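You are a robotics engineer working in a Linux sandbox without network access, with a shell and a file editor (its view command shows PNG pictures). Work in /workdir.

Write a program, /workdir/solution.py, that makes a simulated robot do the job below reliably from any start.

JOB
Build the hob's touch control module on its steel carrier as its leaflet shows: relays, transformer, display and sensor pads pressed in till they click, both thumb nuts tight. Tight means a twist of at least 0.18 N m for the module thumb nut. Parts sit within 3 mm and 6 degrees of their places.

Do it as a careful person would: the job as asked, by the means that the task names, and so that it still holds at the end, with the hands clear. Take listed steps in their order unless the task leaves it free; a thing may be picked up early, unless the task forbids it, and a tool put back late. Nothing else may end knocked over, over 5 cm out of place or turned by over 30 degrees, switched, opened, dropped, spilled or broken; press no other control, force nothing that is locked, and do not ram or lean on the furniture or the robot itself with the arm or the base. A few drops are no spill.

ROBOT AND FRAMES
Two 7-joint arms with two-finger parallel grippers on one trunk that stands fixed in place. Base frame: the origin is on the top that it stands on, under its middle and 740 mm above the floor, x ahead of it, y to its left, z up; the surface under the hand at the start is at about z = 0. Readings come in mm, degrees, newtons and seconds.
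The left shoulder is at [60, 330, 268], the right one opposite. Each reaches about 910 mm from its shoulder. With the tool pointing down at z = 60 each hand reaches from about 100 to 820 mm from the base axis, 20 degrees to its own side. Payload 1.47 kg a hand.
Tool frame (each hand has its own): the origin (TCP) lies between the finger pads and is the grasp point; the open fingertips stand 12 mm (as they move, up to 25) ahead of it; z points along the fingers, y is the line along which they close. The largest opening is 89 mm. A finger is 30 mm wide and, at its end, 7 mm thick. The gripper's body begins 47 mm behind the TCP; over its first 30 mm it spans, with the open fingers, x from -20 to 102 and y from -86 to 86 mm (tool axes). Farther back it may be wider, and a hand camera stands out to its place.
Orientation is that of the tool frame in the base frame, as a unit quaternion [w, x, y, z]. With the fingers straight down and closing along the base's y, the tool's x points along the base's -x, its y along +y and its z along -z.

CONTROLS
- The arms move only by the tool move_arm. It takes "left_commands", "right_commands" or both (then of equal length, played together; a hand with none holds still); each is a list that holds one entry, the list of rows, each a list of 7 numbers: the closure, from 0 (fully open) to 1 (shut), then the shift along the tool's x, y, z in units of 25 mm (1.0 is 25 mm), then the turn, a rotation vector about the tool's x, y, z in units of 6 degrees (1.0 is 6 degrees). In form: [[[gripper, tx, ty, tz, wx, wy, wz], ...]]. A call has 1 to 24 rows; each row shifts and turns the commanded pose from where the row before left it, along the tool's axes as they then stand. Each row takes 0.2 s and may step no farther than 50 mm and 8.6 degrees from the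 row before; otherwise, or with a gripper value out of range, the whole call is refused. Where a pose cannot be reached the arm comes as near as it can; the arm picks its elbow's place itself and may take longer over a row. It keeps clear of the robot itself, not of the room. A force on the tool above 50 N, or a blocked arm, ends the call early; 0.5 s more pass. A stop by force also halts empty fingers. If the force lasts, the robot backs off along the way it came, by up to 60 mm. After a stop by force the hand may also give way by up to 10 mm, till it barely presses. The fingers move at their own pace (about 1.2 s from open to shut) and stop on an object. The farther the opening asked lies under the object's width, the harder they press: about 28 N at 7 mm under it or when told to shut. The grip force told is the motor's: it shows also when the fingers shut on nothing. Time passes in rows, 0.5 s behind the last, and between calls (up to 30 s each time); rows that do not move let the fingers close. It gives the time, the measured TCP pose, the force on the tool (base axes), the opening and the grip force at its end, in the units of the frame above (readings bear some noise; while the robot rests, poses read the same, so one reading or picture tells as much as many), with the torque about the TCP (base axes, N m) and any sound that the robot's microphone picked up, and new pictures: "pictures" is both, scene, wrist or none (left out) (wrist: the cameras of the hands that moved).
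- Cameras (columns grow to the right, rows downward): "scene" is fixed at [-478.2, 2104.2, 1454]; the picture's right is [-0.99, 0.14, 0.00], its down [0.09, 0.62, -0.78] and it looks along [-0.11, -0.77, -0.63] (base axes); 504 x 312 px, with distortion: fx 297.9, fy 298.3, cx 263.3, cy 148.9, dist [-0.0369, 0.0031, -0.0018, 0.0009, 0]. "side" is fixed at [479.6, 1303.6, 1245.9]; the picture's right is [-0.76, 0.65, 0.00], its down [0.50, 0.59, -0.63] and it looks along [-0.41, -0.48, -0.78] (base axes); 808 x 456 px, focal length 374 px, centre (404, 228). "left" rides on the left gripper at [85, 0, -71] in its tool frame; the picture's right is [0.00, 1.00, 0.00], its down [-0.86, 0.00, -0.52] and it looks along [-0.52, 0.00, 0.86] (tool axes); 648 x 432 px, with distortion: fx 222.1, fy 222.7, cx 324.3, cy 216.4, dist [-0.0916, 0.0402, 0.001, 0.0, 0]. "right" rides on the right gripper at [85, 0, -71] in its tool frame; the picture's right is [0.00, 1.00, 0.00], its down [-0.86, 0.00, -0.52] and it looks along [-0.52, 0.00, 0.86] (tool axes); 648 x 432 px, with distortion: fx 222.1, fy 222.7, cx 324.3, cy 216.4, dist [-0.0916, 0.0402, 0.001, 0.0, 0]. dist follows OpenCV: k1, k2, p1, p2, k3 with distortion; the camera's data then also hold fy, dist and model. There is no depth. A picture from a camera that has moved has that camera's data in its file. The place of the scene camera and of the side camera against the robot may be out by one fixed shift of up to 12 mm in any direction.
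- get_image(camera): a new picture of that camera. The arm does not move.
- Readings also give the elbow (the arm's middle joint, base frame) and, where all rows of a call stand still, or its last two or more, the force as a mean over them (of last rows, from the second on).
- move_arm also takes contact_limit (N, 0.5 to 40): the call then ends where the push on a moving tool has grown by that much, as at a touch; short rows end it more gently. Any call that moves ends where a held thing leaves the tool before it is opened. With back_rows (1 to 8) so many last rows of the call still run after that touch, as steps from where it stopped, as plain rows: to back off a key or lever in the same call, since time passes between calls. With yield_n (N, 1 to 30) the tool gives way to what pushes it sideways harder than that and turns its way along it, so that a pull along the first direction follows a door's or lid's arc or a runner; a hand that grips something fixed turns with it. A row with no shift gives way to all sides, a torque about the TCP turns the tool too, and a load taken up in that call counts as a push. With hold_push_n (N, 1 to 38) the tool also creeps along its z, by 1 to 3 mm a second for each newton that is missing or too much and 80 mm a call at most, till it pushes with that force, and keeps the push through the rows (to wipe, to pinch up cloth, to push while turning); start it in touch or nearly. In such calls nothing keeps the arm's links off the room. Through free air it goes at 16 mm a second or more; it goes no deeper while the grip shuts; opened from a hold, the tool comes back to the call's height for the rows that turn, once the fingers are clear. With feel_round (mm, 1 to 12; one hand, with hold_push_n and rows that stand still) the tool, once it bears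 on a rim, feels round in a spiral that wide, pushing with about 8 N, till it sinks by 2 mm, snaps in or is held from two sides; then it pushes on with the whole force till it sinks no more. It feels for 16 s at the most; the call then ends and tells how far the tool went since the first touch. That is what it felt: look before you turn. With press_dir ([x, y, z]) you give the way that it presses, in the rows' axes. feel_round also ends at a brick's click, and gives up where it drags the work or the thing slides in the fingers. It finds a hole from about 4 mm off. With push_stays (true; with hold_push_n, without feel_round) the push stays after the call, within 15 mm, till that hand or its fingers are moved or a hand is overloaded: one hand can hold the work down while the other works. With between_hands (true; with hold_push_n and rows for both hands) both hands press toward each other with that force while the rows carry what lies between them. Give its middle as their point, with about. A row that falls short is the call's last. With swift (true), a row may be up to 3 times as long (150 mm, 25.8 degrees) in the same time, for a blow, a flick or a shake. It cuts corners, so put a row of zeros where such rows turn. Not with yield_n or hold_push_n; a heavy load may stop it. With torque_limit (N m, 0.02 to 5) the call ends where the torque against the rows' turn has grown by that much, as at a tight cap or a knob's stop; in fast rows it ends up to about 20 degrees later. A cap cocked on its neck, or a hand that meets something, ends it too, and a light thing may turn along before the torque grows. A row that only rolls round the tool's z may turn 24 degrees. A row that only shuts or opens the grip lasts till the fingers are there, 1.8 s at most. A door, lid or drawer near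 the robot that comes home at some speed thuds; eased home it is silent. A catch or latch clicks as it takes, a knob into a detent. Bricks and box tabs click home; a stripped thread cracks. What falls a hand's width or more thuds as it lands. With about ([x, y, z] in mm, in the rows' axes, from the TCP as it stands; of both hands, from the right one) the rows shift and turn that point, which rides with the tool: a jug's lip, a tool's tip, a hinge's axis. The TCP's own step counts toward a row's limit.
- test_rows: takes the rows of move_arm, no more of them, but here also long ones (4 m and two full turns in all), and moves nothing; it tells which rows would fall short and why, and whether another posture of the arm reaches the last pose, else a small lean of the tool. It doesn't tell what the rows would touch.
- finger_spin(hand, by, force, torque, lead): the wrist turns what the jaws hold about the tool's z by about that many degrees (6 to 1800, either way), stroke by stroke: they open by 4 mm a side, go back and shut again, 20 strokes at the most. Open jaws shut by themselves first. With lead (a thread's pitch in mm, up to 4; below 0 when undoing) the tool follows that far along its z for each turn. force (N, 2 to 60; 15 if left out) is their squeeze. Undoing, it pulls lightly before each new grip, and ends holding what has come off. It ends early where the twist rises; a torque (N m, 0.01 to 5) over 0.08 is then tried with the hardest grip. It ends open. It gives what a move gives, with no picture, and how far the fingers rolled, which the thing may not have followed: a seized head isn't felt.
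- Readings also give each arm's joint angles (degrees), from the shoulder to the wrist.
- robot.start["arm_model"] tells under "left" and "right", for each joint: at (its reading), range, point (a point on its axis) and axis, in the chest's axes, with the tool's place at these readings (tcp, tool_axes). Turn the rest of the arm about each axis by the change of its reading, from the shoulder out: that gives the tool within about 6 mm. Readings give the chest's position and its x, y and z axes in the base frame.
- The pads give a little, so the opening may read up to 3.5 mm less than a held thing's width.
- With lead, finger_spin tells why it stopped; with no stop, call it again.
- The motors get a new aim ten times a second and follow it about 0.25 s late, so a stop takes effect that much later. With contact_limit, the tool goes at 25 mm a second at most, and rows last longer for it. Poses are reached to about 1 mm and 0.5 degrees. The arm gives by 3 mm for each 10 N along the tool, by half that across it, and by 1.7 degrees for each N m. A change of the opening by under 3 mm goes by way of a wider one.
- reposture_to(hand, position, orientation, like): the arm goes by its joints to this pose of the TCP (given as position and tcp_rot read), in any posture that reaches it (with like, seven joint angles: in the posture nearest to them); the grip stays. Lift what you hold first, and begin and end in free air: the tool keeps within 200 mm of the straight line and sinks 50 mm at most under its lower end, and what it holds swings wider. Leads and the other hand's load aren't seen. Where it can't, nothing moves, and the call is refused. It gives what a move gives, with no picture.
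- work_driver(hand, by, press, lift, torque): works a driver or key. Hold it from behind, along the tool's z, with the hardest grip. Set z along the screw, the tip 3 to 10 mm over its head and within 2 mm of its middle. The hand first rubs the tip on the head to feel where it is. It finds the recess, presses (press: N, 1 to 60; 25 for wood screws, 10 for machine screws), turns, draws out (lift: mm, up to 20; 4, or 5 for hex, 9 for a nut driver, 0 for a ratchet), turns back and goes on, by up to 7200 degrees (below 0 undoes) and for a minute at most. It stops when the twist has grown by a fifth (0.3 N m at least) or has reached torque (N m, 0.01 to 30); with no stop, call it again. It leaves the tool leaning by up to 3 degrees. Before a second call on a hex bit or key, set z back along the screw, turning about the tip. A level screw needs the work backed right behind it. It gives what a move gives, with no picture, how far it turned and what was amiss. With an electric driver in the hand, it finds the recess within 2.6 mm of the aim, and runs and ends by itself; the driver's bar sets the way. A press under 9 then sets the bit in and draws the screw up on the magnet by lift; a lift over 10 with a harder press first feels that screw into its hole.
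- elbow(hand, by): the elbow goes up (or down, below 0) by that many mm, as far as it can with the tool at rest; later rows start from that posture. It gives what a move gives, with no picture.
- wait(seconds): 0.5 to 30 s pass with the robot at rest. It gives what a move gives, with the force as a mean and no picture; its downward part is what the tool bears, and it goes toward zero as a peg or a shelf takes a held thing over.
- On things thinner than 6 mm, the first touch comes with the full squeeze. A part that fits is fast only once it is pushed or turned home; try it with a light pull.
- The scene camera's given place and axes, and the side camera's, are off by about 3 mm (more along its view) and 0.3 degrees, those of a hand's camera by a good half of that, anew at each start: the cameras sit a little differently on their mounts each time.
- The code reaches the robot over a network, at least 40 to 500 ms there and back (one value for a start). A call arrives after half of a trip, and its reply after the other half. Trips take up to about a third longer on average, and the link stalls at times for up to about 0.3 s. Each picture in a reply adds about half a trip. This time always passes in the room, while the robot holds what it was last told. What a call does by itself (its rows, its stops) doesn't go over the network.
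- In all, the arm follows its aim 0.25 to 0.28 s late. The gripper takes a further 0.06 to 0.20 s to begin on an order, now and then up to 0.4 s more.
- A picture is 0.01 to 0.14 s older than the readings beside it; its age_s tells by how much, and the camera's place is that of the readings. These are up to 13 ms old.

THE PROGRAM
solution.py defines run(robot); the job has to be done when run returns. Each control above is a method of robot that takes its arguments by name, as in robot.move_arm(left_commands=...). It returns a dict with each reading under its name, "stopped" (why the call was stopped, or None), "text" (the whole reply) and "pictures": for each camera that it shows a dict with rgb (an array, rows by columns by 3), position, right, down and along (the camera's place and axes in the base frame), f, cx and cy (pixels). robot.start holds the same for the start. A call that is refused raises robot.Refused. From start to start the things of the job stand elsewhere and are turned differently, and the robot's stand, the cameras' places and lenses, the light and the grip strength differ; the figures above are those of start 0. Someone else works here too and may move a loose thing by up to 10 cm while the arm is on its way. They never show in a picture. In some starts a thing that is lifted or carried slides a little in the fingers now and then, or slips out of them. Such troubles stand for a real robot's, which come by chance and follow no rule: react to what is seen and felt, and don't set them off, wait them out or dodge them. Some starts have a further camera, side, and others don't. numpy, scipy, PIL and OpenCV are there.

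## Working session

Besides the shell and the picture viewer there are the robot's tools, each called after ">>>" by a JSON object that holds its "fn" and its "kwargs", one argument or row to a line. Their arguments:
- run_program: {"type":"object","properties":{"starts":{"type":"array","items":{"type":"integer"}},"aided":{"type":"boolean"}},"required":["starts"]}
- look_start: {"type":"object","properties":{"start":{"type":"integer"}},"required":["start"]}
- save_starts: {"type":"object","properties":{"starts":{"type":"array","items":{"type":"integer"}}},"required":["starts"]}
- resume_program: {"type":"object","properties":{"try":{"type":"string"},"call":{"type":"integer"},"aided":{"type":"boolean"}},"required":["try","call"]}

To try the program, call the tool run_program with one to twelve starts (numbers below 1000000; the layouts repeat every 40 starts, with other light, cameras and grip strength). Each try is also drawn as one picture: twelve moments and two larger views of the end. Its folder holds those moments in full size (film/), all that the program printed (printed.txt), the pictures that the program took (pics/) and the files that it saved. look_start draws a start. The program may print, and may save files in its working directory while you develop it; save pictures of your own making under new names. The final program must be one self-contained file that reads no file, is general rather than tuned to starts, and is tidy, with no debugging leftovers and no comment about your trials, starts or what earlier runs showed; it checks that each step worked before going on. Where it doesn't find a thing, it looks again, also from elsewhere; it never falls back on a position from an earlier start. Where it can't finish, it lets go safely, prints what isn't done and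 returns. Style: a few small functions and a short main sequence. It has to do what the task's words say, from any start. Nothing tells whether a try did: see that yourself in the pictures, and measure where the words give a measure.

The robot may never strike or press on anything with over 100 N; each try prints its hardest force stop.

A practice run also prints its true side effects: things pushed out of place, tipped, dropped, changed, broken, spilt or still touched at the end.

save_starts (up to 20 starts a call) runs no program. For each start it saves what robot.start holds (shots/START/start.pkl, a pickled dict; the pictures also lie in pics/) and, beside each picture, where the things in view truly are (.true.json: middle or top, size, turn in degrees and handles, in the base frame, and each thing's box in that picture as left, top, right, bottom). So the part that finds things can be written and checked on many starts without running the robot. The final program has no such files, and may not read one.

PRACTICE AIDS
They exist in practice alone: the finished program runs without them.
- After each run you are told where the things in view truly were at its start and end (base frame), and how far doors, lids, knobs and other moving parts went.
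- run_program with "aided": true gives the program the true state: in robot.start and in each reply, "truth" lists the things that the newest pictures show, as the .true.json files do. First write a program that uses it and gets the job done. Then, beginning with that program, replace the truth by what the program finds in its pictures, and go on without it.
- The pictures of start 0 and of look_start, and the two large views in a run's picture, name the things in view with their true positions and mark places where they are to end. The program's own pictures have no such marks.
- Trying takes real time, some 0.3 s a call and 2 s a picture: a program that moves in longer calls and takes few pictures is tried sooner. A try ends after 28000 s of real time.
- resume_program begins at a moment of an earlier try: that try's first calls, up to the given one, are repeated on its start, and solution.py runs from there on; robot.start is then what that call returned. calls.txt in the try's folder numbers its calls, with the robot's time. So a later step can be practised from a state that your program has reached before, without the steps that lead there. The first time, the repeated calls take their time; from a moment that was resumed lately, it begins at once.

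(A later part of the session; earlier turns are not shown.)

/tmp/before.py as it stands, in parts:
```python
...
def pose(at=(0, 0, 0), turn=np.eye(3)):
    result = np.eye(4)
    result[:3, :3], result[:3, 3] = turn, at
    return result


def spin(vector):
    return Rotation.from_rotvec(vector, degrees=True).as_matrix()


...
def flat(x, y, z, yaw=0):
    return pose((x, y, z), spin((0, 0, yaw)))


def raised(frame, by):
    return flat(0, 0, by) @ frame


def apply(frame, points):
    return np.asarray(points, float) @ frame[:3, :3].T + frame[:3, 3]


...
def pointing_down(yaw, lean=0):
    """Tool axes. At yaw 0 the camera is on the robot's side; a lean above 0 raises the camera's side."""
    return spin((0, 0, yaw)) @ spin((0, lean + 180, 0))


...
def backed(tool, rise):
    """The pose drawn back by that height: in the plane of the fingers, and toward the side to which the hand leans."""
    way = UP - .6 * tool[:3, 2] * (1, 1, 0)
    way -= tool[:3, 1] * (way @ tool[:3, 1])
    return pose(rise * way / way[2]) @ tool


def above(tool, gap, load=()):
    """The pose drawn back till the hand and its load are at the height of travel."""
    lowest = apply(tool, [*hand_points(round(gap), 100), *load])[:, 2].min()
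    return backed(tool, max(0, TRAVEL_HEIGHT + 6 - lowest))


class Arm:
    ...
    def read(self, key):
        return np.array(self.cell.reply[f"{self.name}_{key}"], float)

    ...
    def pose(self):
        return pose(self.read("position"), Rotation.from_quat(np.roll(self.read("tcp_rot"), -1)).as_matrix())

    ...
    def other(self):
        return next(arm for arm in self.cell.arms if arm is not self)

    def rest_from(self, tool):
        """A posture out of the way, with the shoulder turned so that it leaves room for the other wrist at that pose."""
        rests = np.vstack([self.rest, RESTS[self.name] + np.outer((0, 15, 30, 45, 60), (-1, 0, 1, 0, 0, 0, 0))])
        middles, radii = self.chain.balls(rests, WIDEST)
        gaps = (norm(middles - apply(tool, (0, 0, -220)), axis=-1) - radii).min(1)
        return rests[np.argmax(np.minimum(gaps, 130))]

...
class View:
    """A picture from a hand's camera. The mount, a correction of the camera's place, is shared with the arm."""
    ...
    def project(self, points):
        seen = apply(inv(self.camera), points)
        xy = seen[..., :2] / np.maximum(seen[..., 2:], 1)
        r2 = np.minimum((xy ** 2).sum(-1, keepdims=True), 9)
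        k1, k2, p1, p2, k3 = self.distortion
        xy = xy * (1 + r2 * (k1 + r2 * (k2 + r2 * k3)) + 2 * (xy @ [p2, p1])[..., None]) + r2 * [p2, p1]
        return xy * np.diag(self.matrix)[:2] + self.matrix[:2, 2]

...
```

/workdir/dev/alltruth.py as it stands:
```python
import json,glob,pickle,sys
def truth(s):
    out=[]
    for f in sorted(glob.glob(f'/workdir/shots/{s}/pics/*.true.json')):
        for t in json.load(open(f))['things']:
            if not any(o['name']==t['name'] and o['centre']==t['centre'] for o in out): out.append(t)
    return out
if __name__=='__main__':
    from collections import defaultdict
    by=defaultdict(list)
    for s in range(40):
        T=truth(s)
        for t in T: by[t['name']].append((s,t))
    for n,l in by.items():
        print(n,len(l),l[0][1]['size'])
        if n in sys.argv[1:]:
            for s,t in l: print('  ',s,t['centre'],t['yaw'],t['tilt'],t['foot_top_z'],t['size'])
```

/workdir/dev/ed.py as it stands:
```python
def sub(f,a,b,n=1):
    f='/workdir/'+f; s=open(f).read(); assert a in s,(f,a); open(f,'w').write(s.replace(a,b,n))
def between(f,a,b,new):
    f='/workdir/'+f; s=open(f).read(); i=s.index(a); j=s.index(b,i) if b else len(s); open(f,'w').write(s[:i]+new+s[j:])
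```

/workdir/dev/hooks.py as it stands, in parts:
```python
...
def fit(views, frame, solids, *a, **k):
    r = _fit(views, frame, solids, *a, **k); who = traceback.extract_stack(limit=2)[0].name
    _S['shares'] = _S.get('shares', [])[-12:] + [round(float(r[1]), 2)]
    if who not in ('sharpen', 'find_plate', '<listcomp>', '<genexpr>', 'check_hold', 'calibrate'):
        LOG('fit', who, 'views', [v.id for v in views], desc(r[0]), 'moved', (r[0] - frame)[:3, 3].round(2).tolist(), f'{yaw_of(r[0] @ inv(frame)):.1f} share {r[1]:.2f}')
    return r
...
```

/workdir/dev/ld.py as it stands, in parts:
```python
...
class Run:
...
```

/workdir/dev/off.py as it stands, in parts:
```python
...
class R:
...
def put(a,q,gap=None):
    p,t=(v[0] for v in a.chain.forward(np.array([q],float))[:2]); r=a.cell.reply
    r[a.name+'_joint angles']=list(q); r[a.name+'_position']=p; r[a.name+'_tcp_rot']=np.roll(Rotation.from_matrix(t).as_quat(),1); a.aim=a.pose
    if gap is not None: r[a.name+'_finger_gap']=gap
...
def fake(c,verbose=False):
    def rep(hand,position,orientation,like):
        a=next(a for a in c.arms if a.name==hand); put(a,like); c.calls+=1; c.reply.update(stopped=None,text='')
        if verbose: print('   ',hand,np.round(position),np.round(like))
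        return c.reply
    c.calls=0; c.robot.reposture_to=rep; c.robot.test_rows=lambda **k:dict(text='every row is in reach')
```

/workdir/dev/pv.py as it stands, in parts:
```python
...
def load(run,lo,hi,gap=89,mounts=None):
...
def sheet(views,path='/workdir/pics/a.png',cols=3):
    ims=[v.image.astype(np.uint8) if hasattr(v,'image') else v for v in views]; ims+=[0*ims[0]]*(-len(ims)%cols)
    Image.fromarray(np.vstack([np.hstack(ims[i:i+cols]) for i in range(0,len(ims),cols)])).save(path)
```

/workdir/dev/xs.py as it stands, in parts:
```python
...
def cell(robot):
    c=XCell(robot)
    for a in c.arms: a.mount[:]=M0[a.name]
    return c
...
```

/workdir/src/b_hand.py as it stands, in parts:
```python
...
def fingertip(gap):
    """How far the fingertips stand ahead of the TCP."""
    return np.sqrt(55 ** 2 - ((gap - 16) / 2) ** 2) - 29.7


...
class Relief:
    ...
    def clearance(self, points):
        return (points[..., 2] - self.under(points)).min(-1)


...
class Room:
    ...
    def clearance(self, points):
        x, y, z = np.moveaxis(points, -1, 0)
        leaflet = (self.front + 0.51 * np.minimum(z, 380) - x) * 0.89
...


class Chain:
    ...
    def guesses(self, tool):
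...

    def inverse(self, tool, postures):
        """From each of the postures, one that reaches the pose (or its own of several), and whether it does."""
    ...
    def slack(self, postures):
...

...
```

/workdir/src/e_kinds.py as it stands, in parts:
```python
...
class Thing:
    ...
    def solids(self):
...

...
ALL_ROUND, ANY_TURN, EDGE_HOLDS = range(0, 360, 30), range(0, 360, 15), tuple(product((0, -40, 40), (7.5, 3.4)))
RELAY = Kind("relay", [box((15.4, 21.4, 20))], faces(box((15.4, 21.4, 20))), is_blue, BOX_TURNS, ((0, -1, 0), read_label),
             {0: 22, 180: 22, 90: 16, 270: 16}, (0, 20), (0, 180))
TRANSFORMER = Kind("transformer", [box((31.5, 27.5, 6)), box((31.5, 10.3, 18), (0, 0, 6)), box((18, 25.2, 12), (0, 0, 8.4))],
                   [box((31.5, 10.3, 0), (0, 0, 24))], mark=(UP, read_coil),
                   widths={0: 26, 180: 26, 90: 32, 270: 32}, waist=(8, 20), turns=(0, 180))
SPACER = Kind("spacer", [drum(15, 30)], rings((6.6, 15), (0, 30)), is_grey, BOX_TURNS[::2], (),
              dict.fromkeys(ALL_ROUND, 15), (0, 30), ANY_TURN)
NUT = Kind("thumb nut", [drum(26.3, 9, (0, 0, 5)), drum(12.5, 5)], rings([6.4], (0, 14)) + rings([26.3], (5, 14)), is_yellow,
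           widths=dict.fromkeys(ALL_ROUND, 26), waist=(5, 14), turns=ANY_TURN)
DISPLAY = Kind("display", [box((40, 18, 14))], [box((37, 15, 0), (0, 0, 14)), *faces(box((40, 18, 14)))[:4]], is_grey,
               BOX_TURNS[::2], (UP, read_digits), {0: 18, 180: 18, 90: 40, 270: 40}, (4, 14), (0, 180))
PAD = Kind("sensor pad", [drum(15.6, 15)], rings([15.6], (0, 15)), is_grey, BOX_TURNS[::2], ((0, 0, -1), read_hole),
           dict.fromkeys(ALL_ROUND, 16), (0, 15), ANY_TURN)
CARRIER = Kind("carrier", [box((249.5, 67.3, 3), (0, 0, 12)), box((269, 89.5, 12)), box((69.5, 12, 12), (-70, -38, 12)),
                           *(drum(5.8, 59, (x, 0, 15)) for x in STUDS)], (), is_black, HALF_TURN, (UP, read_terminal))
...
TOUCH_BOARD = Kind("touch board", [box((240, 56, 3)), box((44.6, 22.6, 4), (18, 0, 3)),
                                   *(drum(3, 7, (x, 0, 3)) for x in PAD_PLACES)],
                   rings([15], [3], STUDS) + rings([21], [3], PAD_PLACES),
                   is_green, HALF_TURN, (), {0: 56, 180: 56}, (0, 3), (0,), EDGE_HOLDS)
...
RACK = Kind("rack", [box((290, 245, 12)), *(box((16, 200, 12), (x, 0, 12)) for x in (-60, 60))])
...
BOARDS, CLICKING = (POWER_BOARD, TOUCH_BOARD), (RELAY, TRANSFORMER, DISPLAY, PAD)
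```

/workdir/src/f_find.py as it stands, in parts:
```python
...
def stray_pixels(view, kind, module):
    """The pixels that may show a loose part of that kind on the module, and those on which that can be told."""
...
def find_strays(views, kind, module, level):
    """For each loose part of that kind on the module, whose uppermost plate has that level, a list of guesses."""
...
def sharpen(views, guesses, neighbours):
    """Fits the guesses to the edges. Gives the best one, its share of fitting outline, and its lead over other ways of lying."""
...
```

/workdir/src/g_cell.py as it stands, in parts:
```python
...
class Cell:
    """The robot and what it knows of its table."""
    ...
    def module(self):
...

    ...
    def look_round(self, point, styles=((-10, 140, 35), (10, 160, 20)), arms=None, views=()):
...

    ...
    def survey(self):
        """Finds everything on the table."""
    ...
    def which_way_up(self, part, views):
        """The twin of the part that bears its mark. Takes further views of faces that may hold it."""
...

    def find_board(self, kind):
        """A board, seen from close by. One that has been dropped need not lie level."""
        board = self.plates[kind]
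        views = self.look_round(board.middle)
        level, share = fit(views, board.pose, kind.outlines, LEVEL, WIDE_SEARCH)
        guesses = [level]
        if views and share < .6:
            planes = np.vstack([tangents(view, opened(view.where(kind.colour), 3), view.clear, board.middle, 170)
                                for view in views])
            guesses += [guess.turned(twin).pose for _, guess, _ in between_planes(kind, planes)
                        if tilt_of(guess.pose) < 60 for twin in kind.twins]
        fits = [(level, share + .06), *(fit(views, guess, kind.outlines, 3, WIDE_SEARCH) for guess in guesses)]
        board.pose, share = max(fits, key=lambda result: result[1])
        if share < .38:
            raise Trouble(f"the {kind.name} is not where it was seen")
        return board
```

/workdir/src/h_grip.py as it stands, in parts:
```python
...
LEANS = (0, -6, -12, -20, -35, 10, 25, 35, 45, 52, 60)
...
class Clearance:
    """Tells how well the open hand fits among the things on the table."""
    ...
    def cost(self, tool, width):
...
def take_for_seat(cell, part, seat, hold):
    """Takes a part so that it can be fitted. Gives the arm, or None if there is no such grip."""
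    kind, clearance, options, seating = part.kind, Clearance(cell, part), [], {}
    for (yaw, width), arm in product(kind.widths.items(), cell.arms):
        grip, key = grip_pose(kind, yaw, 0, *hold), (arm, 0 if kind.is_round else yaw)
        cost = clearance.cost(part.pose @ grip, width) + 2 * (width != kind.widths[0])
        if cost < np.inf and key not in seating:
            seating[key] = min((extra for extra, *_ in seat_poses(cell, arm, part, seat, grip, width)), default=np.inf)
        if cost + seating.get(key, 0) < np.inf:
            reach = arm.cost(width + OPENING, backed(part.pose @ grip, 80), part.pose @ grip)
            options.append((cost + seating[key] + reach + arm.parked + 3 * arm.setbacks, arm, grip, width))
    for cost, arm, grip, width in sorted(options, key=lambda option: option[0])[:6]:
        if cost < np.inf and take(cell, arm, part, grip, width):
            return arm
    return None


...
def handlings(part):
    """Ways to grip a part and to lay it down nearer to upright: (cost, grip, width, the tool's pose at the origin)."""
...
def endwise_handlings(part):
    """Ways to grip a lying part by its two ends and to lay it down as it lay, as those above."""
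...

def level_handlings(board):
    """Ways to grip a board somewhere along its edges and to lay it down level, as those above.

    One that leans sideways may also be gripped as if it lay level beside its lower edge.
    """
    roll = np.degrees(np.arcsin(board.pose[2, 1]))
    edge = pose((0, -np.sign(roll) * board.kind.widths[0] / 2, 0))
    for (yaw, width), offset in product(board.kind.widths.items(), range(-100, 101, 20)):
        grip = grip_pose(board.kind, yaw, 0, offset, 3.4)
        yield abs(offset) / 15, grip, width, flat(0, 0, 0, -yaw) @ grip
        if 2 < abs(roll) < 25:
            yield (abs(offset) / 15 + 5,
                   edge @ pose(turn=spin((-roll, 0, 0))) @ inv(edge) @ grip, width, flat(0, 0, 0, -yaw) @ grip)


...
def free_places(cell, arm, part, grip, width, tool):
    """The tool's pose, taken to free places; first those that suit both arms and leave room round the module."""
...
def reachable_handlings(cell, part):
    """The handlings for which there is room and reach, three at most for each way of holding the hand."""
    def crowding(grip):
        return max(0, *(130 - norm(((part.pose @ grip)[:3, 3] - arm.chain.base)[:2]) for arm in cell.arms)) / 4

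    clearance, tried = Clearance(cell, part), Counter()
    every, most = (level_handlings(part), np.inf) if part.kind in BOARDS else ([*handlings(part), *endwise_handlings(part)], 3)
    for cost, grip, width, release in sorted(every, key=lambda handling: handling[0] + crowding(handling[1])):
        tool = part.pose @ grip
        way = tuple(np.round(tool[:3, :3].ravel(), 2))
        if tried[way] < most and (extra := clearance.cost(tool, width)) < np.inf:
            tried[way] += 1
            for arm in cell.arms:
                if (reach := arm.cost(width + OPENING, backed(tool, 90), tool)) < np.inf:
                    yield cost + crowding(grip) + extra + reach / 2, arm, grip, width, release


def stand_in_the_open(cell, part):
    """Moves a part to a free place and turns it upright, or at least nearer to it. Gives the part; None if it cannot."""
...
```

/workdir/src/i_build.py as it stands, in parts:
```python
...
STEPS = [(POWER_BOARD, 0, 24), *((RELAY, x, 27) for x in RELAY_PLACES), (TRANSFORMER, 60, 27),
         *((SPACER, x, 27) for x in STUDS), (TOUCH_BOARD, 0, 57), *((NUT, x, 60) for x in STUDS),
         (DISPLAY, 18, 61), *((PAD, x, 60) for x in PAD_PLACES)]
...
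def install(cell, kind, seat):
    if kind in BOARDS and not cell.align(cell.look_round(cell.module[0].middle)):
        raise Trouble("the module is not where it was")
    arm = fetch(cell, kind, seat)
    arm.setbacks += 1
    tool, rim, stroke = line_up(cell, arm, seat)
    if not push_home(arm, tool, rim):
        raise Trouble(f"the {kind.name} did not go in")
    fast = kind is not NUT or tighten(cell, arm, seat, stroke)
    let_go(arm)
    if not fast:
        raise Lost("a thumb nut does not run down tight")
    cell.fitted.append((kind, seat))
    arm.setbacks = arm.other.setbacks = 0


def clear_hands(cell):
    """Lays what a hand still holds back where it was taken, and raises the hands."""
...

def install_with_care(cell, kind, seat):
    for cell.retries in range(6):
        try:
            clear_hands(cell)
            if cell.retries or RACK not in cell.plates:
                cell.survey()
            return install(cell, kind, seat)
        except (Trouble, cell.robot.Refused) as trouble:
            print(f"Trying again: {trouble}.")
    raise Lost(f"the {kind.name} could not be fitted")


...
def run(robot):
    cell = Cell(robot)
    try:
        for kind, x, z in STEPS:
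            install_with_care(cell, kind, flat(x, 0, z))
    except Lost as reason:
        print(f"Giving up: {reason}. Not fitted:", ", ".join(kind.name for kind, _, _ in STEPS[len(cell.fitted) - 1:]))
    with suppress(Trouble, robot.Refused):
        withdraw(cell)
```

```bash
cd /workdir/dev; export OMP_NUM_THREADS=1 OPENBLAS_NUM_THREADS=1; python - <<'EOF'
from ed import sub
sub('src/h_grip.py','''def level_handlings(board):''','''def skewed_handlings(part):
    """Ways to grip a part from any side, by two of its edges if need be, and to lay it down as it lay, as those above."""
    corners = apply(part.pose, part.kind.corners) - part.middle
    for heading, lean, depth in product(ANY_TURN, LEANS, (4, 1)):
        turn = pointing_down(heading, lean)
        width = round(np.ptp(corners @ turn[:, 1]))
        tool = pose(turn=turn) @ pose((0, 0, depth - fingertip(width)))
        yield (55 + abs(lean) / 25 + width / 4 - depth,
               inv(part.pose) @ pose(part.middle) @ tool, width, raised(tool, -corners[:, 2].min()))


def level_handlings(board):''')
sub('src/h_grip.py','''    every, most = (level_handlings(part), np.inf) if part.kind in BOARDS else ([*handlings(part), *endwise_handlings(part)], 3)
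''','''    if part.kind in BOARDS:
        every, most = level_handlings(part), np.inf
    else:
        every, most = [*handlings(part), *endwise_handlings(part), *skewed_handlings(part)], 3
''')
EOF
cat > /tmp/t130b.py <<'EOF'
from pv import *
r=R(); r.start=pickle.load(open('/workdir/shots/10/start.pkl','rb')); c=Cell(r); fake(c)
for a in c.arms: put(a,a.rest,89)
c.origin=flat(214,151,0,-142)
part=Thing(RELAY,pickle.load(open('/tmp/p130.pk','rb'))); c.parts=[part]; c.retries=1
cl=Clearance(c,part); seen=set()
corners=apply(part.pose,part.kind.corners)-part.middle
for heading,lean,offset,depth in product(ANY_TURN,LEANS,(0,-6,6,-10,10),(4,1)):
    turn=pointing_down(heading,lean); width=round(np.ptp(corners@turn[:,1])); tool=pose(part.middle,turn)@pose((-offset,0,depth-fingertip(width)))
    if (heading,lean) in seen: continue
    e=cl.cost(tool,width)
    if e<np.inf:
        seen.add((heading,lean)); out=[]
        for a in c.arms:
            q,good=a.chain.inverse(tool,a.chain.guesses(tool)); q=(q[good]+180)%360-180
            if len(q):
                room,body=a.clearance(q,width+11,a.other.rest_from(tool)); sl=a.chain.slack(q); i=np.minimum(np.minimum(room,body),sl).argmax()
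                if min(room[i],body[i],sl[i])>-15: out.append((a.name,round(room[i]),round(body[i]),round(sl[i]),round(float(a.cost(width+11,backed(tool,90),tool)),1)))
        if out: print(heading,lean,offset,depth,width,'z',tool[:3,2],round(e,1),out)
t=time.time()
for o in islice(reachable_handlings(c,part),8): print(round(o[0],1),o[1].name,o[3],len(free_places(c,o[1],part,*o[2:])))
print(time.time()-t)
EOF
PYTHONPATH=.:$PYTHONPATH timeout 100 python /tmp/t130b.py
```

```text
0 25 0 1 24 z [-0.42  0.   -0.91] 0 [('right', 1, -6, 3, inf)]
0 35 -6 4 24 z [-0.57  0.   -0.82] 0 [('right', 9, 7, 10, 8.9)]
0 45 -6 1 24 z [-0.71  0.   -0.71] 0 [('right', 21, 28, 22, 6.8)]
0 52 -6 1 24 z [-0.79  0.   -0.62] 0 [('right', 21, 31, 28, 5.3)]
0 60 -6 1 24 z [-0.87  0.   -0.5 ] 0 [('right', 21, 40, 27, 5.6)]
15 25 0 1 26 z [-0.41 -0.11 -0.91] 0 [('left', 32, 1, 26, inf), ('right', -13, 2, 1, inf)]
15 35 -6 4 26 z [-0.55 -0.15 -0.82] 0 [('right', 27, 10, 7, 6.9)]
15 45 -6 4 26 z [-0.68 -0.18 -0.71] 0 [('right', 26, 19, 18, 6.0)]
15 52 -6 1 26 z [-0.76 -0.2  -0.62] 0 [('right', 31, 38, 25, 3.5)]
15 60 -6 1 26 z [-0.84 -0.22 -0.5 ] 0 [('right', 35, 52, 32, 3.5)]
30 25 0 1 26 z [-0.37 -0.21 -0.91] 0 [('left', 43, 8, 37, inf)]
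30 35 -6 4 26 z [-0.5  -0.29 -0.82] 0 [('left', 48, 14, 37, inf), ('right', 10, 14, 5, 6.1)]
30 45 -6 4 26 z [-0.61 -0.35 -0.71] 0 [('left', 51, 23, 32, inf), ('right', 54, 19, 12, 4.8)]
30 52 -6 1 26 z [-0.68 -0.39 -0.62] 0 [('left', 59, 33, 41, 6.3), ('right', 29, 31, 20, 5.7)]
30 60 -6 1 26 z [-0.75 -0.43 -0.5 ] 0 [('left', 42, 38, 45, 4.1), ('right', 29, 38, 26, 5.3)]
45 25 0 1 25 z [-0.3  -0.3  -0.91] 2 [('left', 36, -4, 34, inf)]
45 35 -6 4 25 z [-0.41 -0.41 -0.82] 2 [('left', 48, 2, 17, inf), ('right', -4, 2, 1, inf)]
45 45 -6 4 25 z [-0.5  -0.5  -0.71] 0 [('left', 39, 12, 12, inf), ('right', 55, 12, 8, 5.9)]
45 52 -6 1 25 z [-0.56 -0.56 -0.62] 0 [('left', 20, 17, 36, inf), ('right', 71, 15, 13, 7.0)]
45 60 -6 1 25 z [-0.61 -0.61 -0.5 ] 0 [('left', 27, 20, 42, 5.4), ('right', 49, 20, 20, 3.5)]
60 52 -6 1 22 z [-0.39 -0.68 -0.62] 2 [('left', 47, -1, 11, inf), ('right', 56, -1, 2, 11.5)]
60 60 -6 1 22 z [-0.43 -0.75 -0.5 ] 0 [('left', 6, 1, 30, inf), ('right', 82, 1, 15, 7.1)]
180 -35 6 4 24 z [-0.57  0.   -0.82] 0 [('right', 17, 23, 10, 6.4)]
195 -20 0 4 26 z [-0.33 -0.09 -0.94] 0 [('left', 30, 0, 25, inf)]
195 -35 6 4 26 z [-0.55 -0.15 -0.82] 0 [('right', 14, 28, 8, 5.2)]
210 -20 0 4 26 z [-0.3  -0.17 -0.94] 0 [('left', 40, -1, 40, 8.2)]
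210 -35 6 4 26 z [-0.5  -0.29 -0.82] 0 [('left', 48, 15, 36, 4.3), ('right', 18, 15, 5, 5.6)]
225 -20 -6 1 25 z [-0.24 -0.24 -0.94] 2 [('left', 56, -6, 30, inf)]
225 -35 6 4 25 z [-0.41 -0.41 -0.82] 2 [('left', 63, 2, 16, 7.1)]
66.3 left 26 12
69.1 left 26 12
2.491267681121826
```

```bash
cd /workdir/dev; export OMP_NUM_THREADS=1 OPENBLAS_NUM_THREADS=1; python - <<'EOF'
from ed import sub
sub('src/h_grip.py','''    for heading, lean, depth in product(ANY_TURN, LEANS, (4, 1)):
        turn = pointing_down(heading, lean)
        width = round(np.ptp(corners @ turn[:, 1]))
        tool = pose(turn=turn) @ pose((0, 0, depth - fingertip(width)))
        yield (55 + abs(lean) / 25 + width / 4 - depth,
''','''    for heading, lean, offset, depth in product(ANY_TURN, LEANS, (0, -6, 6), (4, 1)):
        length, width, _ = map(round, np.ptp(corners @ spin((0, 0, heading)), axis=0))
        tool = pose(turn=pointing_down(heading, lean)) @ pose((-offset, 0, depth - fingertip(width)))
        yield (45 + length * width / 20 + abs(lean) / 25 + abs(offset) / 8 - depth,
''')
sub('src/g_cell.py','''    def find_board(self, kind):''','''    def find_stray(self, kind):
        """A part of that kind that lies loose on the module, if any."""
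        deck, seat = self.deck
        level, views = seat[2, 3] + deck.solids[0][:, 2].max(), self.look_round(self.module[0].middle)
        for guesses in find_strays(views, kind, self.module, level) if views else ():
            views = self.look_round(guesses[0][1].middle, [(-10, level + 62, 35), (0, level + 110, 20)], views=views)
        for guesses in find_strays(views, kind, self.module, level) if views else ():
            part, share, _ = sharpen(views, guesses, [thing for thing in self.module if thing.pose[2, 3] >= level - 1])
            if share > .5:
                return self.which_way_up(part, views)
        return None

    def shows_seated(self, board, seat):
        """Tells whether the board is seen to lie in its seat."""
        place = self.origin @ seat
        frame, share = fit(self.look_round(self.module[0].middle), place, board.outlines, 1.5)
        return share > .48 and norm(apply(frame, board.corners) - apply(place, board.corners), axis=1).max() < 3

    def find_board(self, kind):''')
sub('src/i_build.py','''def install_with_care(cell, kind, seat):
    for cell.retries in range(6):
        try:
            clear_hands(cell)
            if cell.retries or RACK not in cell.plates:
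                cell.survey()
            return install(cell, kind, seat)
''','''def clear_module(cell, kind):
    """Where parts of that kind are missing from the table, looks for them on the module and takes them off it."""
    due = sum(other is kind for other, _, _ in STEPS[len(cell.fitted) - 1:])
    for _ in range(due - sum(part.kind is kind for part in cell.parts)):
        if not ((stray := cell.find_stray(kind)) and stand_in_the_open(cell, stray)):
            return


def install_with_care(cell, kind, seat):
    """Fits a part. After any trouble it looks at everything afresh and tries again."""
    for cell.retries in range(6):
        try:
            clear_hands(cell)
            was_taken = RACK in cell.plates and kind not in cell.plates
            if kind in BOARDS and was_taken and cell.shows_seated(kind, seat):
                return
            if cell.retries or RACK not in cell.plates:
                cell.survey()
            if cell.retries and kind not in BOARDS:
                clear_module(cell, kind)
            return install(cell, kind, seat)
''')
sub('src/i_build.py','''    cell.fitted.append((kind, seat))
    arm.setbacks''','''    arm.setbacks''')
sub('src/i_build.py','''            install_with_care(cell, kind, flat(x, 0, z))
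''','''            install_with_care(cell, kind, flat(x, 0, z))
            cell.fitted.append((kind, flat(x, 0, z)))
''')
EOF
cat hooks.py cfg.json; cat dry.py; cd ../runs; for d in 054_*; do echo $d $(stat -c %y $d/pics/000_left.png | cut -c12-19) $(ls -t $d/pics/*.png | head -1 | xargs stat -c %y | cut -c12-19) $(stat -c %y $d/printed.txt | cut -c12-19) $(wc -l < $d/calls.txt); done
```

```text
# ================= DEV HOOKS (not part of the final program)
import pickle, time, os, traceback, json, functools
np.set_printoptions(precision=1, suppress=True, linewidth=200)
_log = open('log.txt', 'w', buffering=1); _S = dict(n=0, t=0, truth={}, cell=None, depth=0, views=[], t0=time.time())
def LOG(*a): print(f"{_S['n']:4d} {_S['t']:6.1f}", ' ' * _S['depth'], *a, file=_log)
def desc(T): return np.r_[T[:3, 3], tilt_of(T), yaw_of(T)].round(1)
def _near(kind, p):
    T = [t for t in _S['truth'].get('things', []) if kind is None or kind.name.split()[-1] in t['name']]
    if not T: return 'no truth'
    t = min(T, key=lambda t: norm(np.subtract(t['centre'], p)))
    return f"TRUE {t['name']} {t['centre']} tilt {t['tilt']} yaw {t['yaw']} off {norm(np.subtract(t['centre'], p)[:2]):.1f}"
def _fmt(x):
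    if isinstance(x, Thing): return f"{x.kind.name} {x.middle.round(1)} tilt {tilt_of(x.pose):.0f} yaw {yaw_of(x.pose):.1f} | {_near(None if x.kind.name == 'something' else x.kind, x.middle)}"
    if isinstance(x, Kind): return x.name
    if isinstance(x, Arm): return x.name
    if isinstance(x, (Cell, View)): return ''
    if isinstance(x, np.ndarray): return str(desc(x) if x.shape == (4, 4) else x.round(1))
    if isinstance(x, (tuple, list)): return '(' + ', '.join(_fmt(y) for y in x[:4]) + ')' if x and not isinstance(x[0], View) else f'{len(x)} views'
    return f'{x:.2f}' if isinstance(x, float) else str(x)
class _Proxy:
    def __init__(s, r): s.r = r; s.start = r.start; s.Refused = r.Refused
    def __getattr__(s, name):
        def call(**k):
            try: r = getattr(s.r, name)(**k)
            except s.r.Refused as e:
                a = next((a for a in _S['cell'].arms if a.name == k.get('hand')), None)
                LOG('refused', name, str(e)[:60], *((a.name, 'from', a.joints.round(), 'to', np.round(k['like']), np.round(k['position']), np.ravel(a.clearance(np.array([k['like']]), a.gap, a.other.joints)).round()) if 'like' in k else ())); raise
            if _S['t'] > _CFG.get('tmax', 4500): raise SystemExit('dev time cap')
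            _S['n'] += 1; _S['t'] = r.get('t', _S['t'])
            if r.get('pictures') and 'truth' in r: _S['truth']['things'] = r['truth']
            h = k.get('hand') or ('left' if 'left_commands' in k else 'right')
            if name == 'test_rows':
                if 'every row is in reach' not in r['text']: LOG('test_rows', r['text'][:200])
                return r
            extra = [l[:130] for l in r['text'].split('\n') if not l.startswith(('t:', 'left_', 'right_', 'chest', 'left joints', 'right joints', 'head'))]
            opts = {a: b for a, b in k.items() if a in ('contact_limit', 'hold_push_n', 'feel_round', 'by', 'yield_n')}
            if name == 'finger_spin' and not r['stopped']: _S['spins'] = _S.get('spins', 0) + 1; extra = extra * (_S['spins'] % 8 == 0)
            if extra or 'hold_push_n' in k: LOG('.', name, h, opts, r[h + '_position'], 'F', r[h + '_wrist_force'], 'T', r[h + '_torque'], 'gap', r[h + '_finger_gap'], extra)
            return r
        return call
def _wrap(owner, name, enter=False, show=True):
    f = getattr(owner, name) if owner else globals()[name]
    @functools.wraps(f)
    def g(*a, **k):
        if enter: LOG('>', name, *map(_fmt, a))
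        _S['depth'] += 1; c0 = time.process_time()
        try: r = f(*a, **k)
        except (Trouble, Lost) as e: _S['depth'] -= 1; LOG('!', name, e); raise
        _S['depth'] -= 1
        if show: LOG('<', name, _fmt(r), f'cpu {time.process_time() - c0:.1f}')
        return r
    setattr(owner, name, g) if owner else globals().__setitem__(name, g)
for _n in ('install', 'take', 'set_down', 'stand_in_the_open', 'push_home', 'tighten'): _wrap(None, _n, True)
for _n in ('sharpen', 'line_up', 'take_for_seat', 'find_plate'): _wrap(None, _n)
for _n in ('examine',): _wrap(Cell, _n, True)
_wrap(Cell, 'find_board')
_fit = fit
def fit(views, frame, solids, *a, **k):
    r = _fit(views, frame, solids, *a, **k); who = traceback.extract_stack(limit=2)[0].name
    _S['shares'] = _S.get('shares', [])[-12:] + [round(float(r[1]), 2)]
    if who not in ('sharpen', 'find_plate', '<listcomp>', '<genexpr>', 'check_hold', 'calibrate'):
        LOG('fit', who, 'views', [v.id for v in views], desc(r[0]), 'moved', (r[0] - frame)[:3, 3].round(2).tolist(), f'{yaw_of(r[0] @ inv(frame)):.1f} share {r[1]:.2f}')
    return r
_align = Cell.align
def _al(self, views, *a):
    o = self.origin; r = _align(self, views, *a)
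    LOG('fit align views', [v.id for v in views], desc(self.origin), 'moved', (self.origin - o)[:2, 3].round(2).tolist(), f"{yaw_of(self.origin @ inv(o)):.1f} share {max(_S['shares'][-9:]):.2f}"); return r
Cell.align = _al
_calibrate = Cell.calibrate
def _cal(self, arm):
    try: _calibrate(self, arm)
    finally: LOG('calibrated', arm.name, _S['shares'][-9:])
Cell.calibrate = _cal
_check_hold = check_hold
def check_hold(arm, view):
    LOG('held', _fmt(Thing(arm.held.kind, view.tool @ arm.held.pose)), 'gap', arm.gap); p = arm.held.pose
    try: _check_hold(arm, view)
    finally: LOG('slid', (arm.held.pose - p)[:3, 3].round(1), 'shares', _S['shares'][-3:])
_let_go = let_go
def let_go(arm):
    r = _let_go(arm); LOG('let_go', _fmt(r)); return r
_view = Arm.view
def _v(self):
    v = _view(self); v.id = _S['n']; _S['cell'] = self.cell
    pickle.dump(dict(id=v.id, hand=self.name, tool=v.tool, gap=v.gap, mount=self.mount.copy(), matrix=v.matrix, distortion=v.distortion, truth=self.cell.reply.get('truth'),
                     held=self.held and (self.held.kind.name, self.held.pose), origin=getattr(self.cell, 'origin', None), fitted=len(getattr(self.cell, 'fitted', ()))), _vf); _vf.flush()
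    return v
_vf = open('views.pk', 'wb'); Arm.view = _v
_survey = Cell.survey
def _sv(self):
    LOG('> survey'); _S['depth'] += 1
    try: _survey(self)
    finally: _S['depth'] -= 1
    LOG('< survey', self.room, desc(self.origin), [a.mount.round(2).tolist() for a in self.arms], [(p.kind.name, *p.middle.round().astype(int).tolist()) for p in self.parts])
Cell.survey = _sv
_way = Cell.which_way_up
def _w(self, part, views):
    r = _way(self, part, views); LOG('marks', [None if (m := marked(views, part.turned(t))) is None else round(float(m), 2) for t in part.kind.twins], 'views', [v.id for v in views]); return r
Cell.which_way_up = _w
KINDS = {k.name: k for k in list(globals().values()) if isinstance(k, Kind)}
_care = install_with_care
def install_with_care(cell, kind, seat):
    _care(cell, kind, seat); step = len(cell.fitted) - 1
    LOG('=== DONE', step, kind.name, f"real {time.time() - _S['t0']:.0f} cpu {time.process_time():.0f}")
    pickle.dump(dict(n=_S['n'], room=(cell.room.wall, cell.room.front), origin=cell.origin, fitted=[(k.name, s) for k, s in cell.fitted], start=_S['start'],
                     plates=[(p.kind.name, p.pose) for p in cell.plates.values()], parts=[(p.kind.name, p.pose) for p in cell.parts if p.kind.name in KINDS],
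                     arms=[(a.mount, a.offsets, a.grip) for a in cell.arms]), open(f'state{step}.pk', 'wb'))
    if step == _CFG.get('stop'): raise Lost('dev stop')
_CFG = json.load(open('/workdir/dev/cfg.json')); _run = run; _init = Cell.__init__
def _resume(self, robot):
    d = pickle.load(open(_CFG['state'], 'rb')); robot.start.update(d['start']); _S['n'] = d['n']
    self.robot, self.reply = robot, robot.start; self.arms = [Arm(self, n) for n in ('left', 'right')]; self.room = Room(*d['room'])
    self.fixtures = [Thing(OVERHANG, pose()), Thing(FOOT, pose()), *(Thing(COLUMN, pose(arm.chain.base)) for arm in self.arms)]; self.leans = cycle((20, 30, 12)); self.chance = np.random.default_rng(0); self.retries = 0; _S['cell'] = self; self.untouched = [p[:3, 3] + (0, 0, 8) for _, p in d['parts']]
    self.origin, self.fitted = d['origin'], [(KINDS[k], s) for k, s in d['fitted']]
    self.plates = {KINDS[k]: Thing(KINDS[k], p) for k, p in d['plates']}; self.parts = [Thing(KINDS[k], p) for k, p in d['parts']]
    for a, (m, o, g) in zip(self.arms, d['arms']): a.mount[:] = m; a.offsets = o; a.grip = g
    global install_with_care
    todo, skip = install_with_care, [len(self.fitted) - 1]
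    def install_with_care(*a):
        skip[0] -= 1
        if skip[0] < 0: todo(*a)
def run(robot):
    robot = _Proxy(robot)
    if _CFG.get('state'): Cell.__init__ = _resume; _S['start'] = pickle.load(open(_CFG['state'], 'rb'))['start']
    else: _S['start'] = {k: robot.start[k] for k in ('arm_model', 'chest position')}
    try: _run(robot)
    except Exception: traceback.print_exc(file=_log); raise
    finally: LOG('END', f"real {time.time() - _S['t0']:.0f} cpu {time.process_time():.0f}")
{}
"""kinematic dry run of the whole job on the true layouts (no perception, no physics)"""
import sys; args=sys.argv[1:]; sys.argv=sys.argv[:1]; sys.path.insert(0,'/workdir/dev')
from off import *
import x
from alltruth import truth
from types import SimpleNamespace as NS
def kind_of(t): return next((k for k in (RELAY,TRANSFORMER,SPACER,NUT,DISPLAY,PAD,CARRIER,POWER_BOARD,TOUCH_BOARD,MAT) if k.name in t['name']),None)
def make(s):
    r=R(); r.start=pickle.load(open(f'/workdir/shots/{s}/start.pkl','rb')); c=Cell(r)
    for t in truth(s):
        k=kind_of(t)
        if k is None: continue
        X,y,z=t['centre']
        if k is CARRIER: c.origin=flat(X,y,0,t['yaw'])
        elif k in BOARDS: c.plates[k]=Thing(k,flat(X,y,24,t['yaw']))
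        elif k is MAT: c.plates[k]=Thing(k,flat(X,y,0,t['yaw']))
        else:
            turn=spin((0,0,t['yaw']))@spin((0,t['tilt'],0) if k is not DISPLAY else (t['tilt'],0,0)); low=((k.corners-k.middle)@turn.T)[:,2].min()
            c.parts.append(Thing(k,pose((X,y,(9 if t['foot_top_z'][0]>5 else 0)-low),turn)@pose(-k.middle)))
    first,second=(c.plates[b].pose for b in BOARDS); c.plates[RACK]=Thing(RACK,flat(*(first+second)[:2,3]/2,0,yaw_of(first)))
    rng=np.random.default_rng(s)
    for k,n in Counter(k for k,_,_ in STEPS if k not in BOARDS).items():
        while sum(p.kind is k for p in c.parts)<n:
            p=(*rng.uniform((200,-330),(c.room.front-50,-50)),0); rel=c.relief(25); h=rel.under(np.array(p))
            if h<=9: c.parts.append(Thing(k,flat(*p[:2],h,rng.uniform(0,360))))
    c.untouched=[p.middle for p in c.parts]
    return c
S=Counter(); notes=[]
def move(a,tool,step=30,**o):
    q=a.joints
    for f in (.33,.66,1):
        T=pose(a.aim[:3,3]+(tool[:3,3]-a.aim[:3,3])*f,tool[:3,:3]); q=a.chain.inverse(T,q[None])[0][0]
    put(a,q); a.aim=tool; a.parked=False; return True
def jaws(a,gap): a.cell.reply[a.name+'_finger_gap']=gap or S['w']; a.parked=False
Arm.move=move; Arm.jaws=jaws; Arm.settle=lambda a,t:None; Arm.lower=lambda a,by,l:move(a,raised(a.aim,-12))
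Arm.look=lambda a:NS(tool=a.pose,eye=apply(a.pose,CAMERA[:3,3]))
x.fit=lambda v,frame,*a,**k:(frame,.9); Cell.align=lambda *a,**k:True; x.check_hold=lambda *a:None; x.tighten=lambda *a:True
x.push_home=lambda a,tool,rim:move(a,tool)
Cell.survey=lambda c:c.overlook()
def examine(c,point):
    v=c.look_round(np.r_[point[:2],12],[(-10,62,35),(0,110,20),(-20,80,55),(-10,150,42)])
    if len(v)<3: notes.append(f'{len(v)} views at {point[:2].round()}')
    return min(c.parts,key=lambda p:norm(p.middle[:2]-point[:2]))
Cell.examine=examine
Cell.find_board=lambda c,k:(c.look_round(c.plates[k].middle),c.plates[k])[1]
_take=x.take
def take(c,a,part,grip,w):
    S['w']=w; r=_take(c,a,part,grip,w); S['take',r]+=1; return r
x.take=take
_set=x.set_down
def set_down(c,a,tool):
    th=_set(c,a,tool); k=th.kind; T=th.pose[:3,:3]; m=th.middle
    i=np.abs(T[2]).argmax(); ax=T[:,i]*np.sign(T[2,i]); T=Rotation.align_vectors([UP],[ax])[0].as_matrix()@T
    lvl=apply(th.pose,k.corners)[:,2].min(); lvl=min((0,9,15),key=lambda z:abs(z-lvl))
    th.pose=pose((*m[:2],lvl-((k.corners-k.middle)@T.T)[:,2].min()),T)@pose(-k.middle)
    if k in (SPACER,) and th.pose[2,2]<-.9: th.pose=th.turned((180,0,0)).pose
    S['down']+=1; return th
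x.set_down=set_down
_lv=Arm.level_ways; _det=Arm.detours
def det(a,s,e,sp):
    S['unlevel']+=bool(a.held)
    for i,w in enumerate(_det(a,s,e,sp)):
        S['band']+=len(w)>3; yield w
Arm.detours=det
_sw=Arm.swing
def sw(a,p):
    S['carry']+=bool(a.held); n=a.cell.calls; r=_sw(a,p); S['noway']+=not r; S['legs']+=(a.cell.calls-n)*bool(a.held); return r
Arm.swing=sw
x.print=lambda *a:notes.append(' '.join(map(str,a))[:90])
if __name__=='__main__':
  for s in map(int,args):
    c=make(s); fake(c); S.clear(); notes.clear(); t0=time.time()
    for a in c.arms: put(a,a.joints)
    try:
        c.overlook()
        for k,X,z in STEPS: x.install_with_care(c,k,flat(X,0,z))
        x.withdraw(c); notes.append(str([a.pose[:3,3].round().tolist() for a in c.arms]))
    except (Lost,Trouble) as e: notes.append(f'LOST {e} step {len(c.fitted)}')
    S.pop('w',0); print(s,f'{time.time()-t0:.0f}s',c.calls,{''.join(map(str,k)):v for k,v in S.items() if v},*Counter(notes).items(),flush=True)
054_start120 00:00:00 00:00:00 14:55:37 1194
054_start121 00:00:00 00:00:00 15:25:04 1047
054_start125 00:00:00 00:00:00 15:40:59 1353
054_start127 00:00:00 00:00:00 14:58:44 334
054_start130 00:00:00 00:00:00 15:14:06 813
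054_start134 00:00:00 00:00:00 15:21:02 1558
054_start137 00:00:00 00:00:00 15:05:42 1361
054_start140 00:00:00 00:00:00 15:03:42 1060
054_start145 00:00:00 00:00:00 14:48:34 1084
054_start149 00:00:00 00:00:00 15:40:38 1354
054_start151 00:00:00 00:00:00 14:49:07 1096
054_start157 00:00:00 00:00:00 15:08:56 703
```

```bash
cd /workdir/dev; export OMP_NUM_THREADS=1 OPENBLAS_NUM_THREADS=1
python - <<'EOF'
from alltruth import truth
for s in (25,31,7,37,10):
    print(s,[(t['centre'],t['yaw']) for t in truth(s) if 'carrier' in t['name']],[(t['name'],t['tilt']) for t in truth(s) if t['tilt']>5 and 'leaf' not in t['name']])
EOF
cat > /tmp/fp.py <<'EOF'
from pv import *
import x
# false positives of find_strays on the look_rounds of the module
for run in sorted(glob.glob('/workdir/runs/053_*'))+sorted(glob.glob('/workdir/runs/049_*')):
    f=open(run+'/views.pk','rb'); D=[]
    while True:
        try: D.append(pickle.load(f))
        except EOFError: break
    def view(d):
        v=View.__new__(View); v.image=np.array(Image.open(f"{run}/pics/{d['id']:03d}_{d['hand']}.png").convert('RGB')).astype(np.float32)
        v.tool,v.gap,v.mount,v.matrix,v.distortion=d['tool'],d['gap'],d['mount'],d['matrix'],d['distortion']; return v
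    import re
    for m in re.finditer(r'fit align views \[(\d+), (\d+), (\d+)\]',open(run+'/log.txt').read()):
        ds=[d for d in D if d['id'] in map(int,m.groups())]; n=ds[0]['fitted']
        if n==1: continue
        vs=[view(d) for d in ds]; o=ds[0]['origin']; module=[Thing(CARRIER,o)]+[Thing(k,o@flat(X,0,z)) for k,X,z in STEPS[:n-1]]
        level=27 if n<10 else 60; out=[]
        for kind in (RELAY,TRANSFORMER,SPACER) if n<10 else (NUT,DISPLAY,PAD):
            for g in find_strays(vs,kind,module,level):
                b,s,l=sharpen(vs,g,[t for t in module if t.pose[2,3]>=level-1]); out.append(('FALSE',kind.name,round(g[0][0],2),apply(inv(o),b.middle).round().tolist(),round(s,2)))
            i=max(i for i,t in enumerate(module) if t.kind is kind); less=module[:i]+module[i+1:]
            res=[]
            for g in find_strays(vs,kind,less,level):
                b,s,l=sharpen(vs,g,[t for t in less if t.pose[2,3]>=level-1]); res.append(f'{g[0][0]:.2f} off {norm(b.middle-module[i].middle):.1f} sh {s:.2f}')
            out.append((kind.name[:5],*res))
        k,z=(TOUCH_BOARD,57); fr,s=fit(vs,o@flat(0,0,z),k.outlines,1.5)
        print(run[-8:],n,f'tb {s:.2f} {norm(apply(fr,k.corners)-apply(o@flat(0,0,z),k.corners),axis=1).max():.1f}',*out,flush=True)
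EOF
PYTHONPATH=.:$PYTHONPATH timeout 45 python /tmp/fp.py
```

```text
25 [([222.0, 179.0, 37.0], 169.0)] [('sensor pad', 10), ('module thumb nut', 46)]
31 [([138.0, 105.0, 37.0], -93.0)] []
7 [([175.0, 130.0, 37.0], -91.0)] []
37 [([194.0, 145.0, 37.0], -77.0)] [('white spacer', 90), ('sensor pad', 93)]
10 [([214.0, 151.0, 37.0], -142.0)] [('digit display', 10)]
Traceback (most recent call last):
  File "/tmp/fp.py", line 16, in <module>
    vs=[view(d) for d in ds]; o=ds[0]['origin']; module=[Thing(CARRIER,o)]+[Thing(k,o@flat(X,0,z)) for k,X,z in STEPS[:n-1]]
        ~~~~^^^
  File "/tmp/fp.py", line 10, in view
    v=View.__new__(View); v.image=np.array(Image.open(f"{run}/pics/{d['id']:03d}_{d['hand']}.png").convert('RGB')).astype(np.float32)
                                           ~~~~~~~~~~^^^^^^^^^^^^^^^^^^^^^^^^^^^^^^^^^^^^^^^^^^^^^
    fp = builtins.open(filename, "rb")
FileNotFoundError: [Errno 2] No such file or directory: '/workdir/runs/053_start107/pics/475_right.png'
```

```bash
cd /workdir/dev; cat ld.py; ls ../runs/053_start107/pics | wc -l; ls ../runs/053_start107/pics | grep -E '^4[6-9]' | head
```

```text
from x import *
from PIL import Image
KINDS={k.name:k for k in list(globals().values()) if isinstance(k,Kind)}
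class Run:
    def __init__(s,name):
        s.dir=glob.glob(f'/workdir/runs/*{name}')[-1]; s.meta={}
        with open(s.dir+'/views.pk','rb') as f:
            while True:
                try: d=pickle.load(f)
                except Exception: break
                s.meta[d['id']]=d
        s.files=sorted(f for f in glob.glob(s.dir+'/pics/*.png') if 'left' in f or 'right' in f)
        s.files=[f for f in s.files if not os.path.basename(f).startswith('000')]
        s.files.sort(key=lambda f:int(os.path.basename(f).split('_')[0]))
        s.file=dict(zip([i for i in s.meta if i>0],s.files))
        s.mount={d['hand']:d['mount'] for d in s.meta.values()}
    def __call__(s,i):
        d=s.meta[i]; v=View.__new__(View); v.__dict__.update(d); v.mount=s.mount[d['hand']]
        assert d['hand'] in s.file[i]
        v.image=np.array(Image.open(s.file[i]))[...,:3].astype(np.float32); return v
    def between(s,a,b): return [s(i) for i in s.meta if a<=i<=b and i>0]
def held(v): return Thing(KINDS[v.held[0]],v.tool@v.held[1])
def true(v,name): return [(t['centre'],t['tilt'],t['yaw']) for t in v.truth if name in t['name']]
334
463_right.json
463_right.png
465_right.json
465_right.png
479_right.json
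479_right.png
483_right.json
483_right.png
488_right.json
488_right.png
```

```bash
cd /workdir/dev; export OMP_NUM_THREADS=1 OPENBLAS_NUM_THREADS=1
sed -i 's/^import x$/import x; from ld import Run/; s/vs=\[view(d) for d in ds\]/RR=Run(os.path.basename(run)); vs=[RR(d["id"]) for d in ds]/' /tmp/fp.py; PYTHONPATH=.:$PYTHONPATH timeout 45 python /tmp/fp.py
```

```text
start107 9 tb 0.30 3.3 ('relay', '0.46 off 1.1 sh 0.65') ('trans',) ('space',)
start107 16 tb 0.55 1.0 ('thumb', '0.78 off 1.3 sh 0.60') ('displ',) ('senso',)
start108 9 tb 0.39 3.4 ('relay', '0.47 off 0.2 sh 0.76') ('trans',) ('space',)
start108 16 tb 0.59 0.4 ('thumb',) ('displ',) ('senso',)
start110 9 tb 0.33 2.8 ('relay', '0.45 off 0.7 sh 0.71') ('trans',) ('space',)
start110 16 tb 0.58 0.8 ('thumb', '0.61 off 0.2 sh 0.67') ('displ',) ('senso',)
start115 9 tb 0.27 2.3 ('relay', '0.44 off 0.6 sh 0.69') ('trans',) ('space',)
start115 16 tb 0.53 0.5 ('thumb', '0.62 off 0.8 sh 0.67', '0.63 off 0.8 sh 0.67') ('displ',) ('senso',)
start116 9 tb 0.33 3.2 ('relay', '0.49 off 0.8 sh 0.69') ('trans',) ('space',)
start116 16 tb 0.54 0.9 ('thumb',) ('displ',) ('senso',)
start118 9 tb 0.36 3.4 ('relay', '0.53 off 0.4 sh 0.73') ('trans',) ('space',)
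start118 16 tb 0.52 1.6 ('thumb', '0.67 off 1.1 sh 0.68', '0.67 off 1.1 sh 0.67') ('displ',) ('senso',)
_start82 9 tb 0.34 3.9 ('relay', '0.60 off 0.5 sh 0.65') ('trans',) ('space',)
_start82 16 tb 0.58 0.7 ('thumb', '0.63 off 0.7 sh 0.72', '0.64 off 0.8 sh 0.74') ('displ',) ('senso',)
_start88 9 tb 0.27 3.1 ('relay', '0.52 off 0.3 sh 0.76') ('trans',) ('space',)
_start88 16 tb 0.53 0.8 ('thumb', '0.73 off 0.9 sh 0.70', '0.74 off 0.8 sh 0.71') ('displ',) ('senso',)
_start89 9 tb 0.26 2.1 ('relay', '0.47 off 0.3 sh 0.60') ('trans',) ('space',)
_start89 16 tb 0.53 1.5 ('thumb', '1.04 off 1.2 sh 0.70') ('displ',) ('senso',)
_start93 9 tb 0.34 3.7 ('relay', '0.47 off 0.4 sh 0.73') ('trans',) ('space',)
_start93 16 tb 0.58 0.7 ('thumb', '0.71 off 0.8 sh 0.67') ('displ',) ('senso',)
_start96 9 tb 0.28 3.5 ('relay', '0.45 off 0.7 sh 0.63') ('trans',) ('space',)
_start96 16 tb 0.59 1.0 ('thumb',) ('displ',) ('senso',)
_start98 9 tb 0.26 3.0 ('relay', '0.53 off 0.7 sh 0.59') ('trans',) ('space',)
_start98 16 tb 0.59 0.9 ('thumb', '0.72 off 0.7 sh 0.68') ('displ',) ('senso',)
_start44 9 tb 0.29 4.1 ('relay', '0.45 off 0.5 sh 0.70') ('trans',) ('space',)
_start46 9 tb 0.28 2.1 ('relay', '0.52 off 0.5 sh 0.65') ('trans',) ('space',)
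_start49 9 tb 0.27 1.2 ('relay', '0.49 off 0.4 sh 0.68') ('trans',) ('space',)
_start51 9 tb 0.26 2.9 ('relay', '0.44 off 0.6 sh 0.64') ('trans',) ('space',)
_start61 9 tb 0.31 3.0 ('relay', '0.69 off 0.6 sh 0.66') ('trans',) ('space',)
_start62 9 tb 0.35 4.2 ('relay', '0.44 off 0.5 sh 0.68') ('trans',) ('space',)
_start63 9 tb 0.26 2.5 ('relay', '0.44 off 0.5 sh 0.61') ('trans',) ('space',)
_start64 9 tb 0.30 2.1 ('relay', '0.50 off 0.5 sh 0.75') ('trans',) ('space',)
_start66 9 tb 0.27 2.5 ('relay', '0.49 off 0.3 sh 0.70') ('trans',) ('space',)
_start73 9 tb 0.33 3.6 ('relay', '0.49 off 0.3 sh 0.63') ('trans',) ('space',)
_start74 9 tb 0.28 2.0 ('relay', '0.54 off 0.5 sh 0.67') ('trans',) ('space',)
_start79 9 tb 0.28 1.3 ('relay', '0.47 off 0.3 sh 0.71') ('trans',) ('space',)
```

```bash
cd /workdir/dev; export OMP_NUM_THREADS=1 OPENBLAS_NUM_THREADS=1
cat > /tmp/vm.py <<'EOF'
from pv import *
from ld import Run
import re
ims=[]
for name in ('053_start107',):
    RR=Run(name)
    for m in re.finditer(r'fit align views \[(\d+), (\d+), (\d+)\]',open(RR.dir+'/log.txt').read()):
        vs=[RR(int(i)) for i in m.groups()]; n=vs[0].fitted; o=vs[0].origin
        if n==1: continue
        module=[Thing(CARRIER,o)]+[Thing(k,o@flat(X,0,z)) for k,X,z in STEPS[:n-1]]
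        for kind in (TRANSFORMER,SPACER) if n<10 else (PAD,):
            less=[t for t in module if t.kind is not kind]
            for v in vs:
                mask,free=stray_pixels(v,kind,less); im=v.image.copy(); im[mask]=im[mask]*.5+(128,0,128); im[~free]=im[~free]*.5+(0,100,100)
                u=v.project(module[0].middle); ims.append(np.hstack([cv2.getRectSubPix(i.astype(np.uint8),(300,300),tuple(map(float,u))) for i in (v.image,im)]))
sheet(ims)
EOF
PYTHONPATH=.:$PYTHONPATH python /tmp/vm.py
```

```text
(no output)
```

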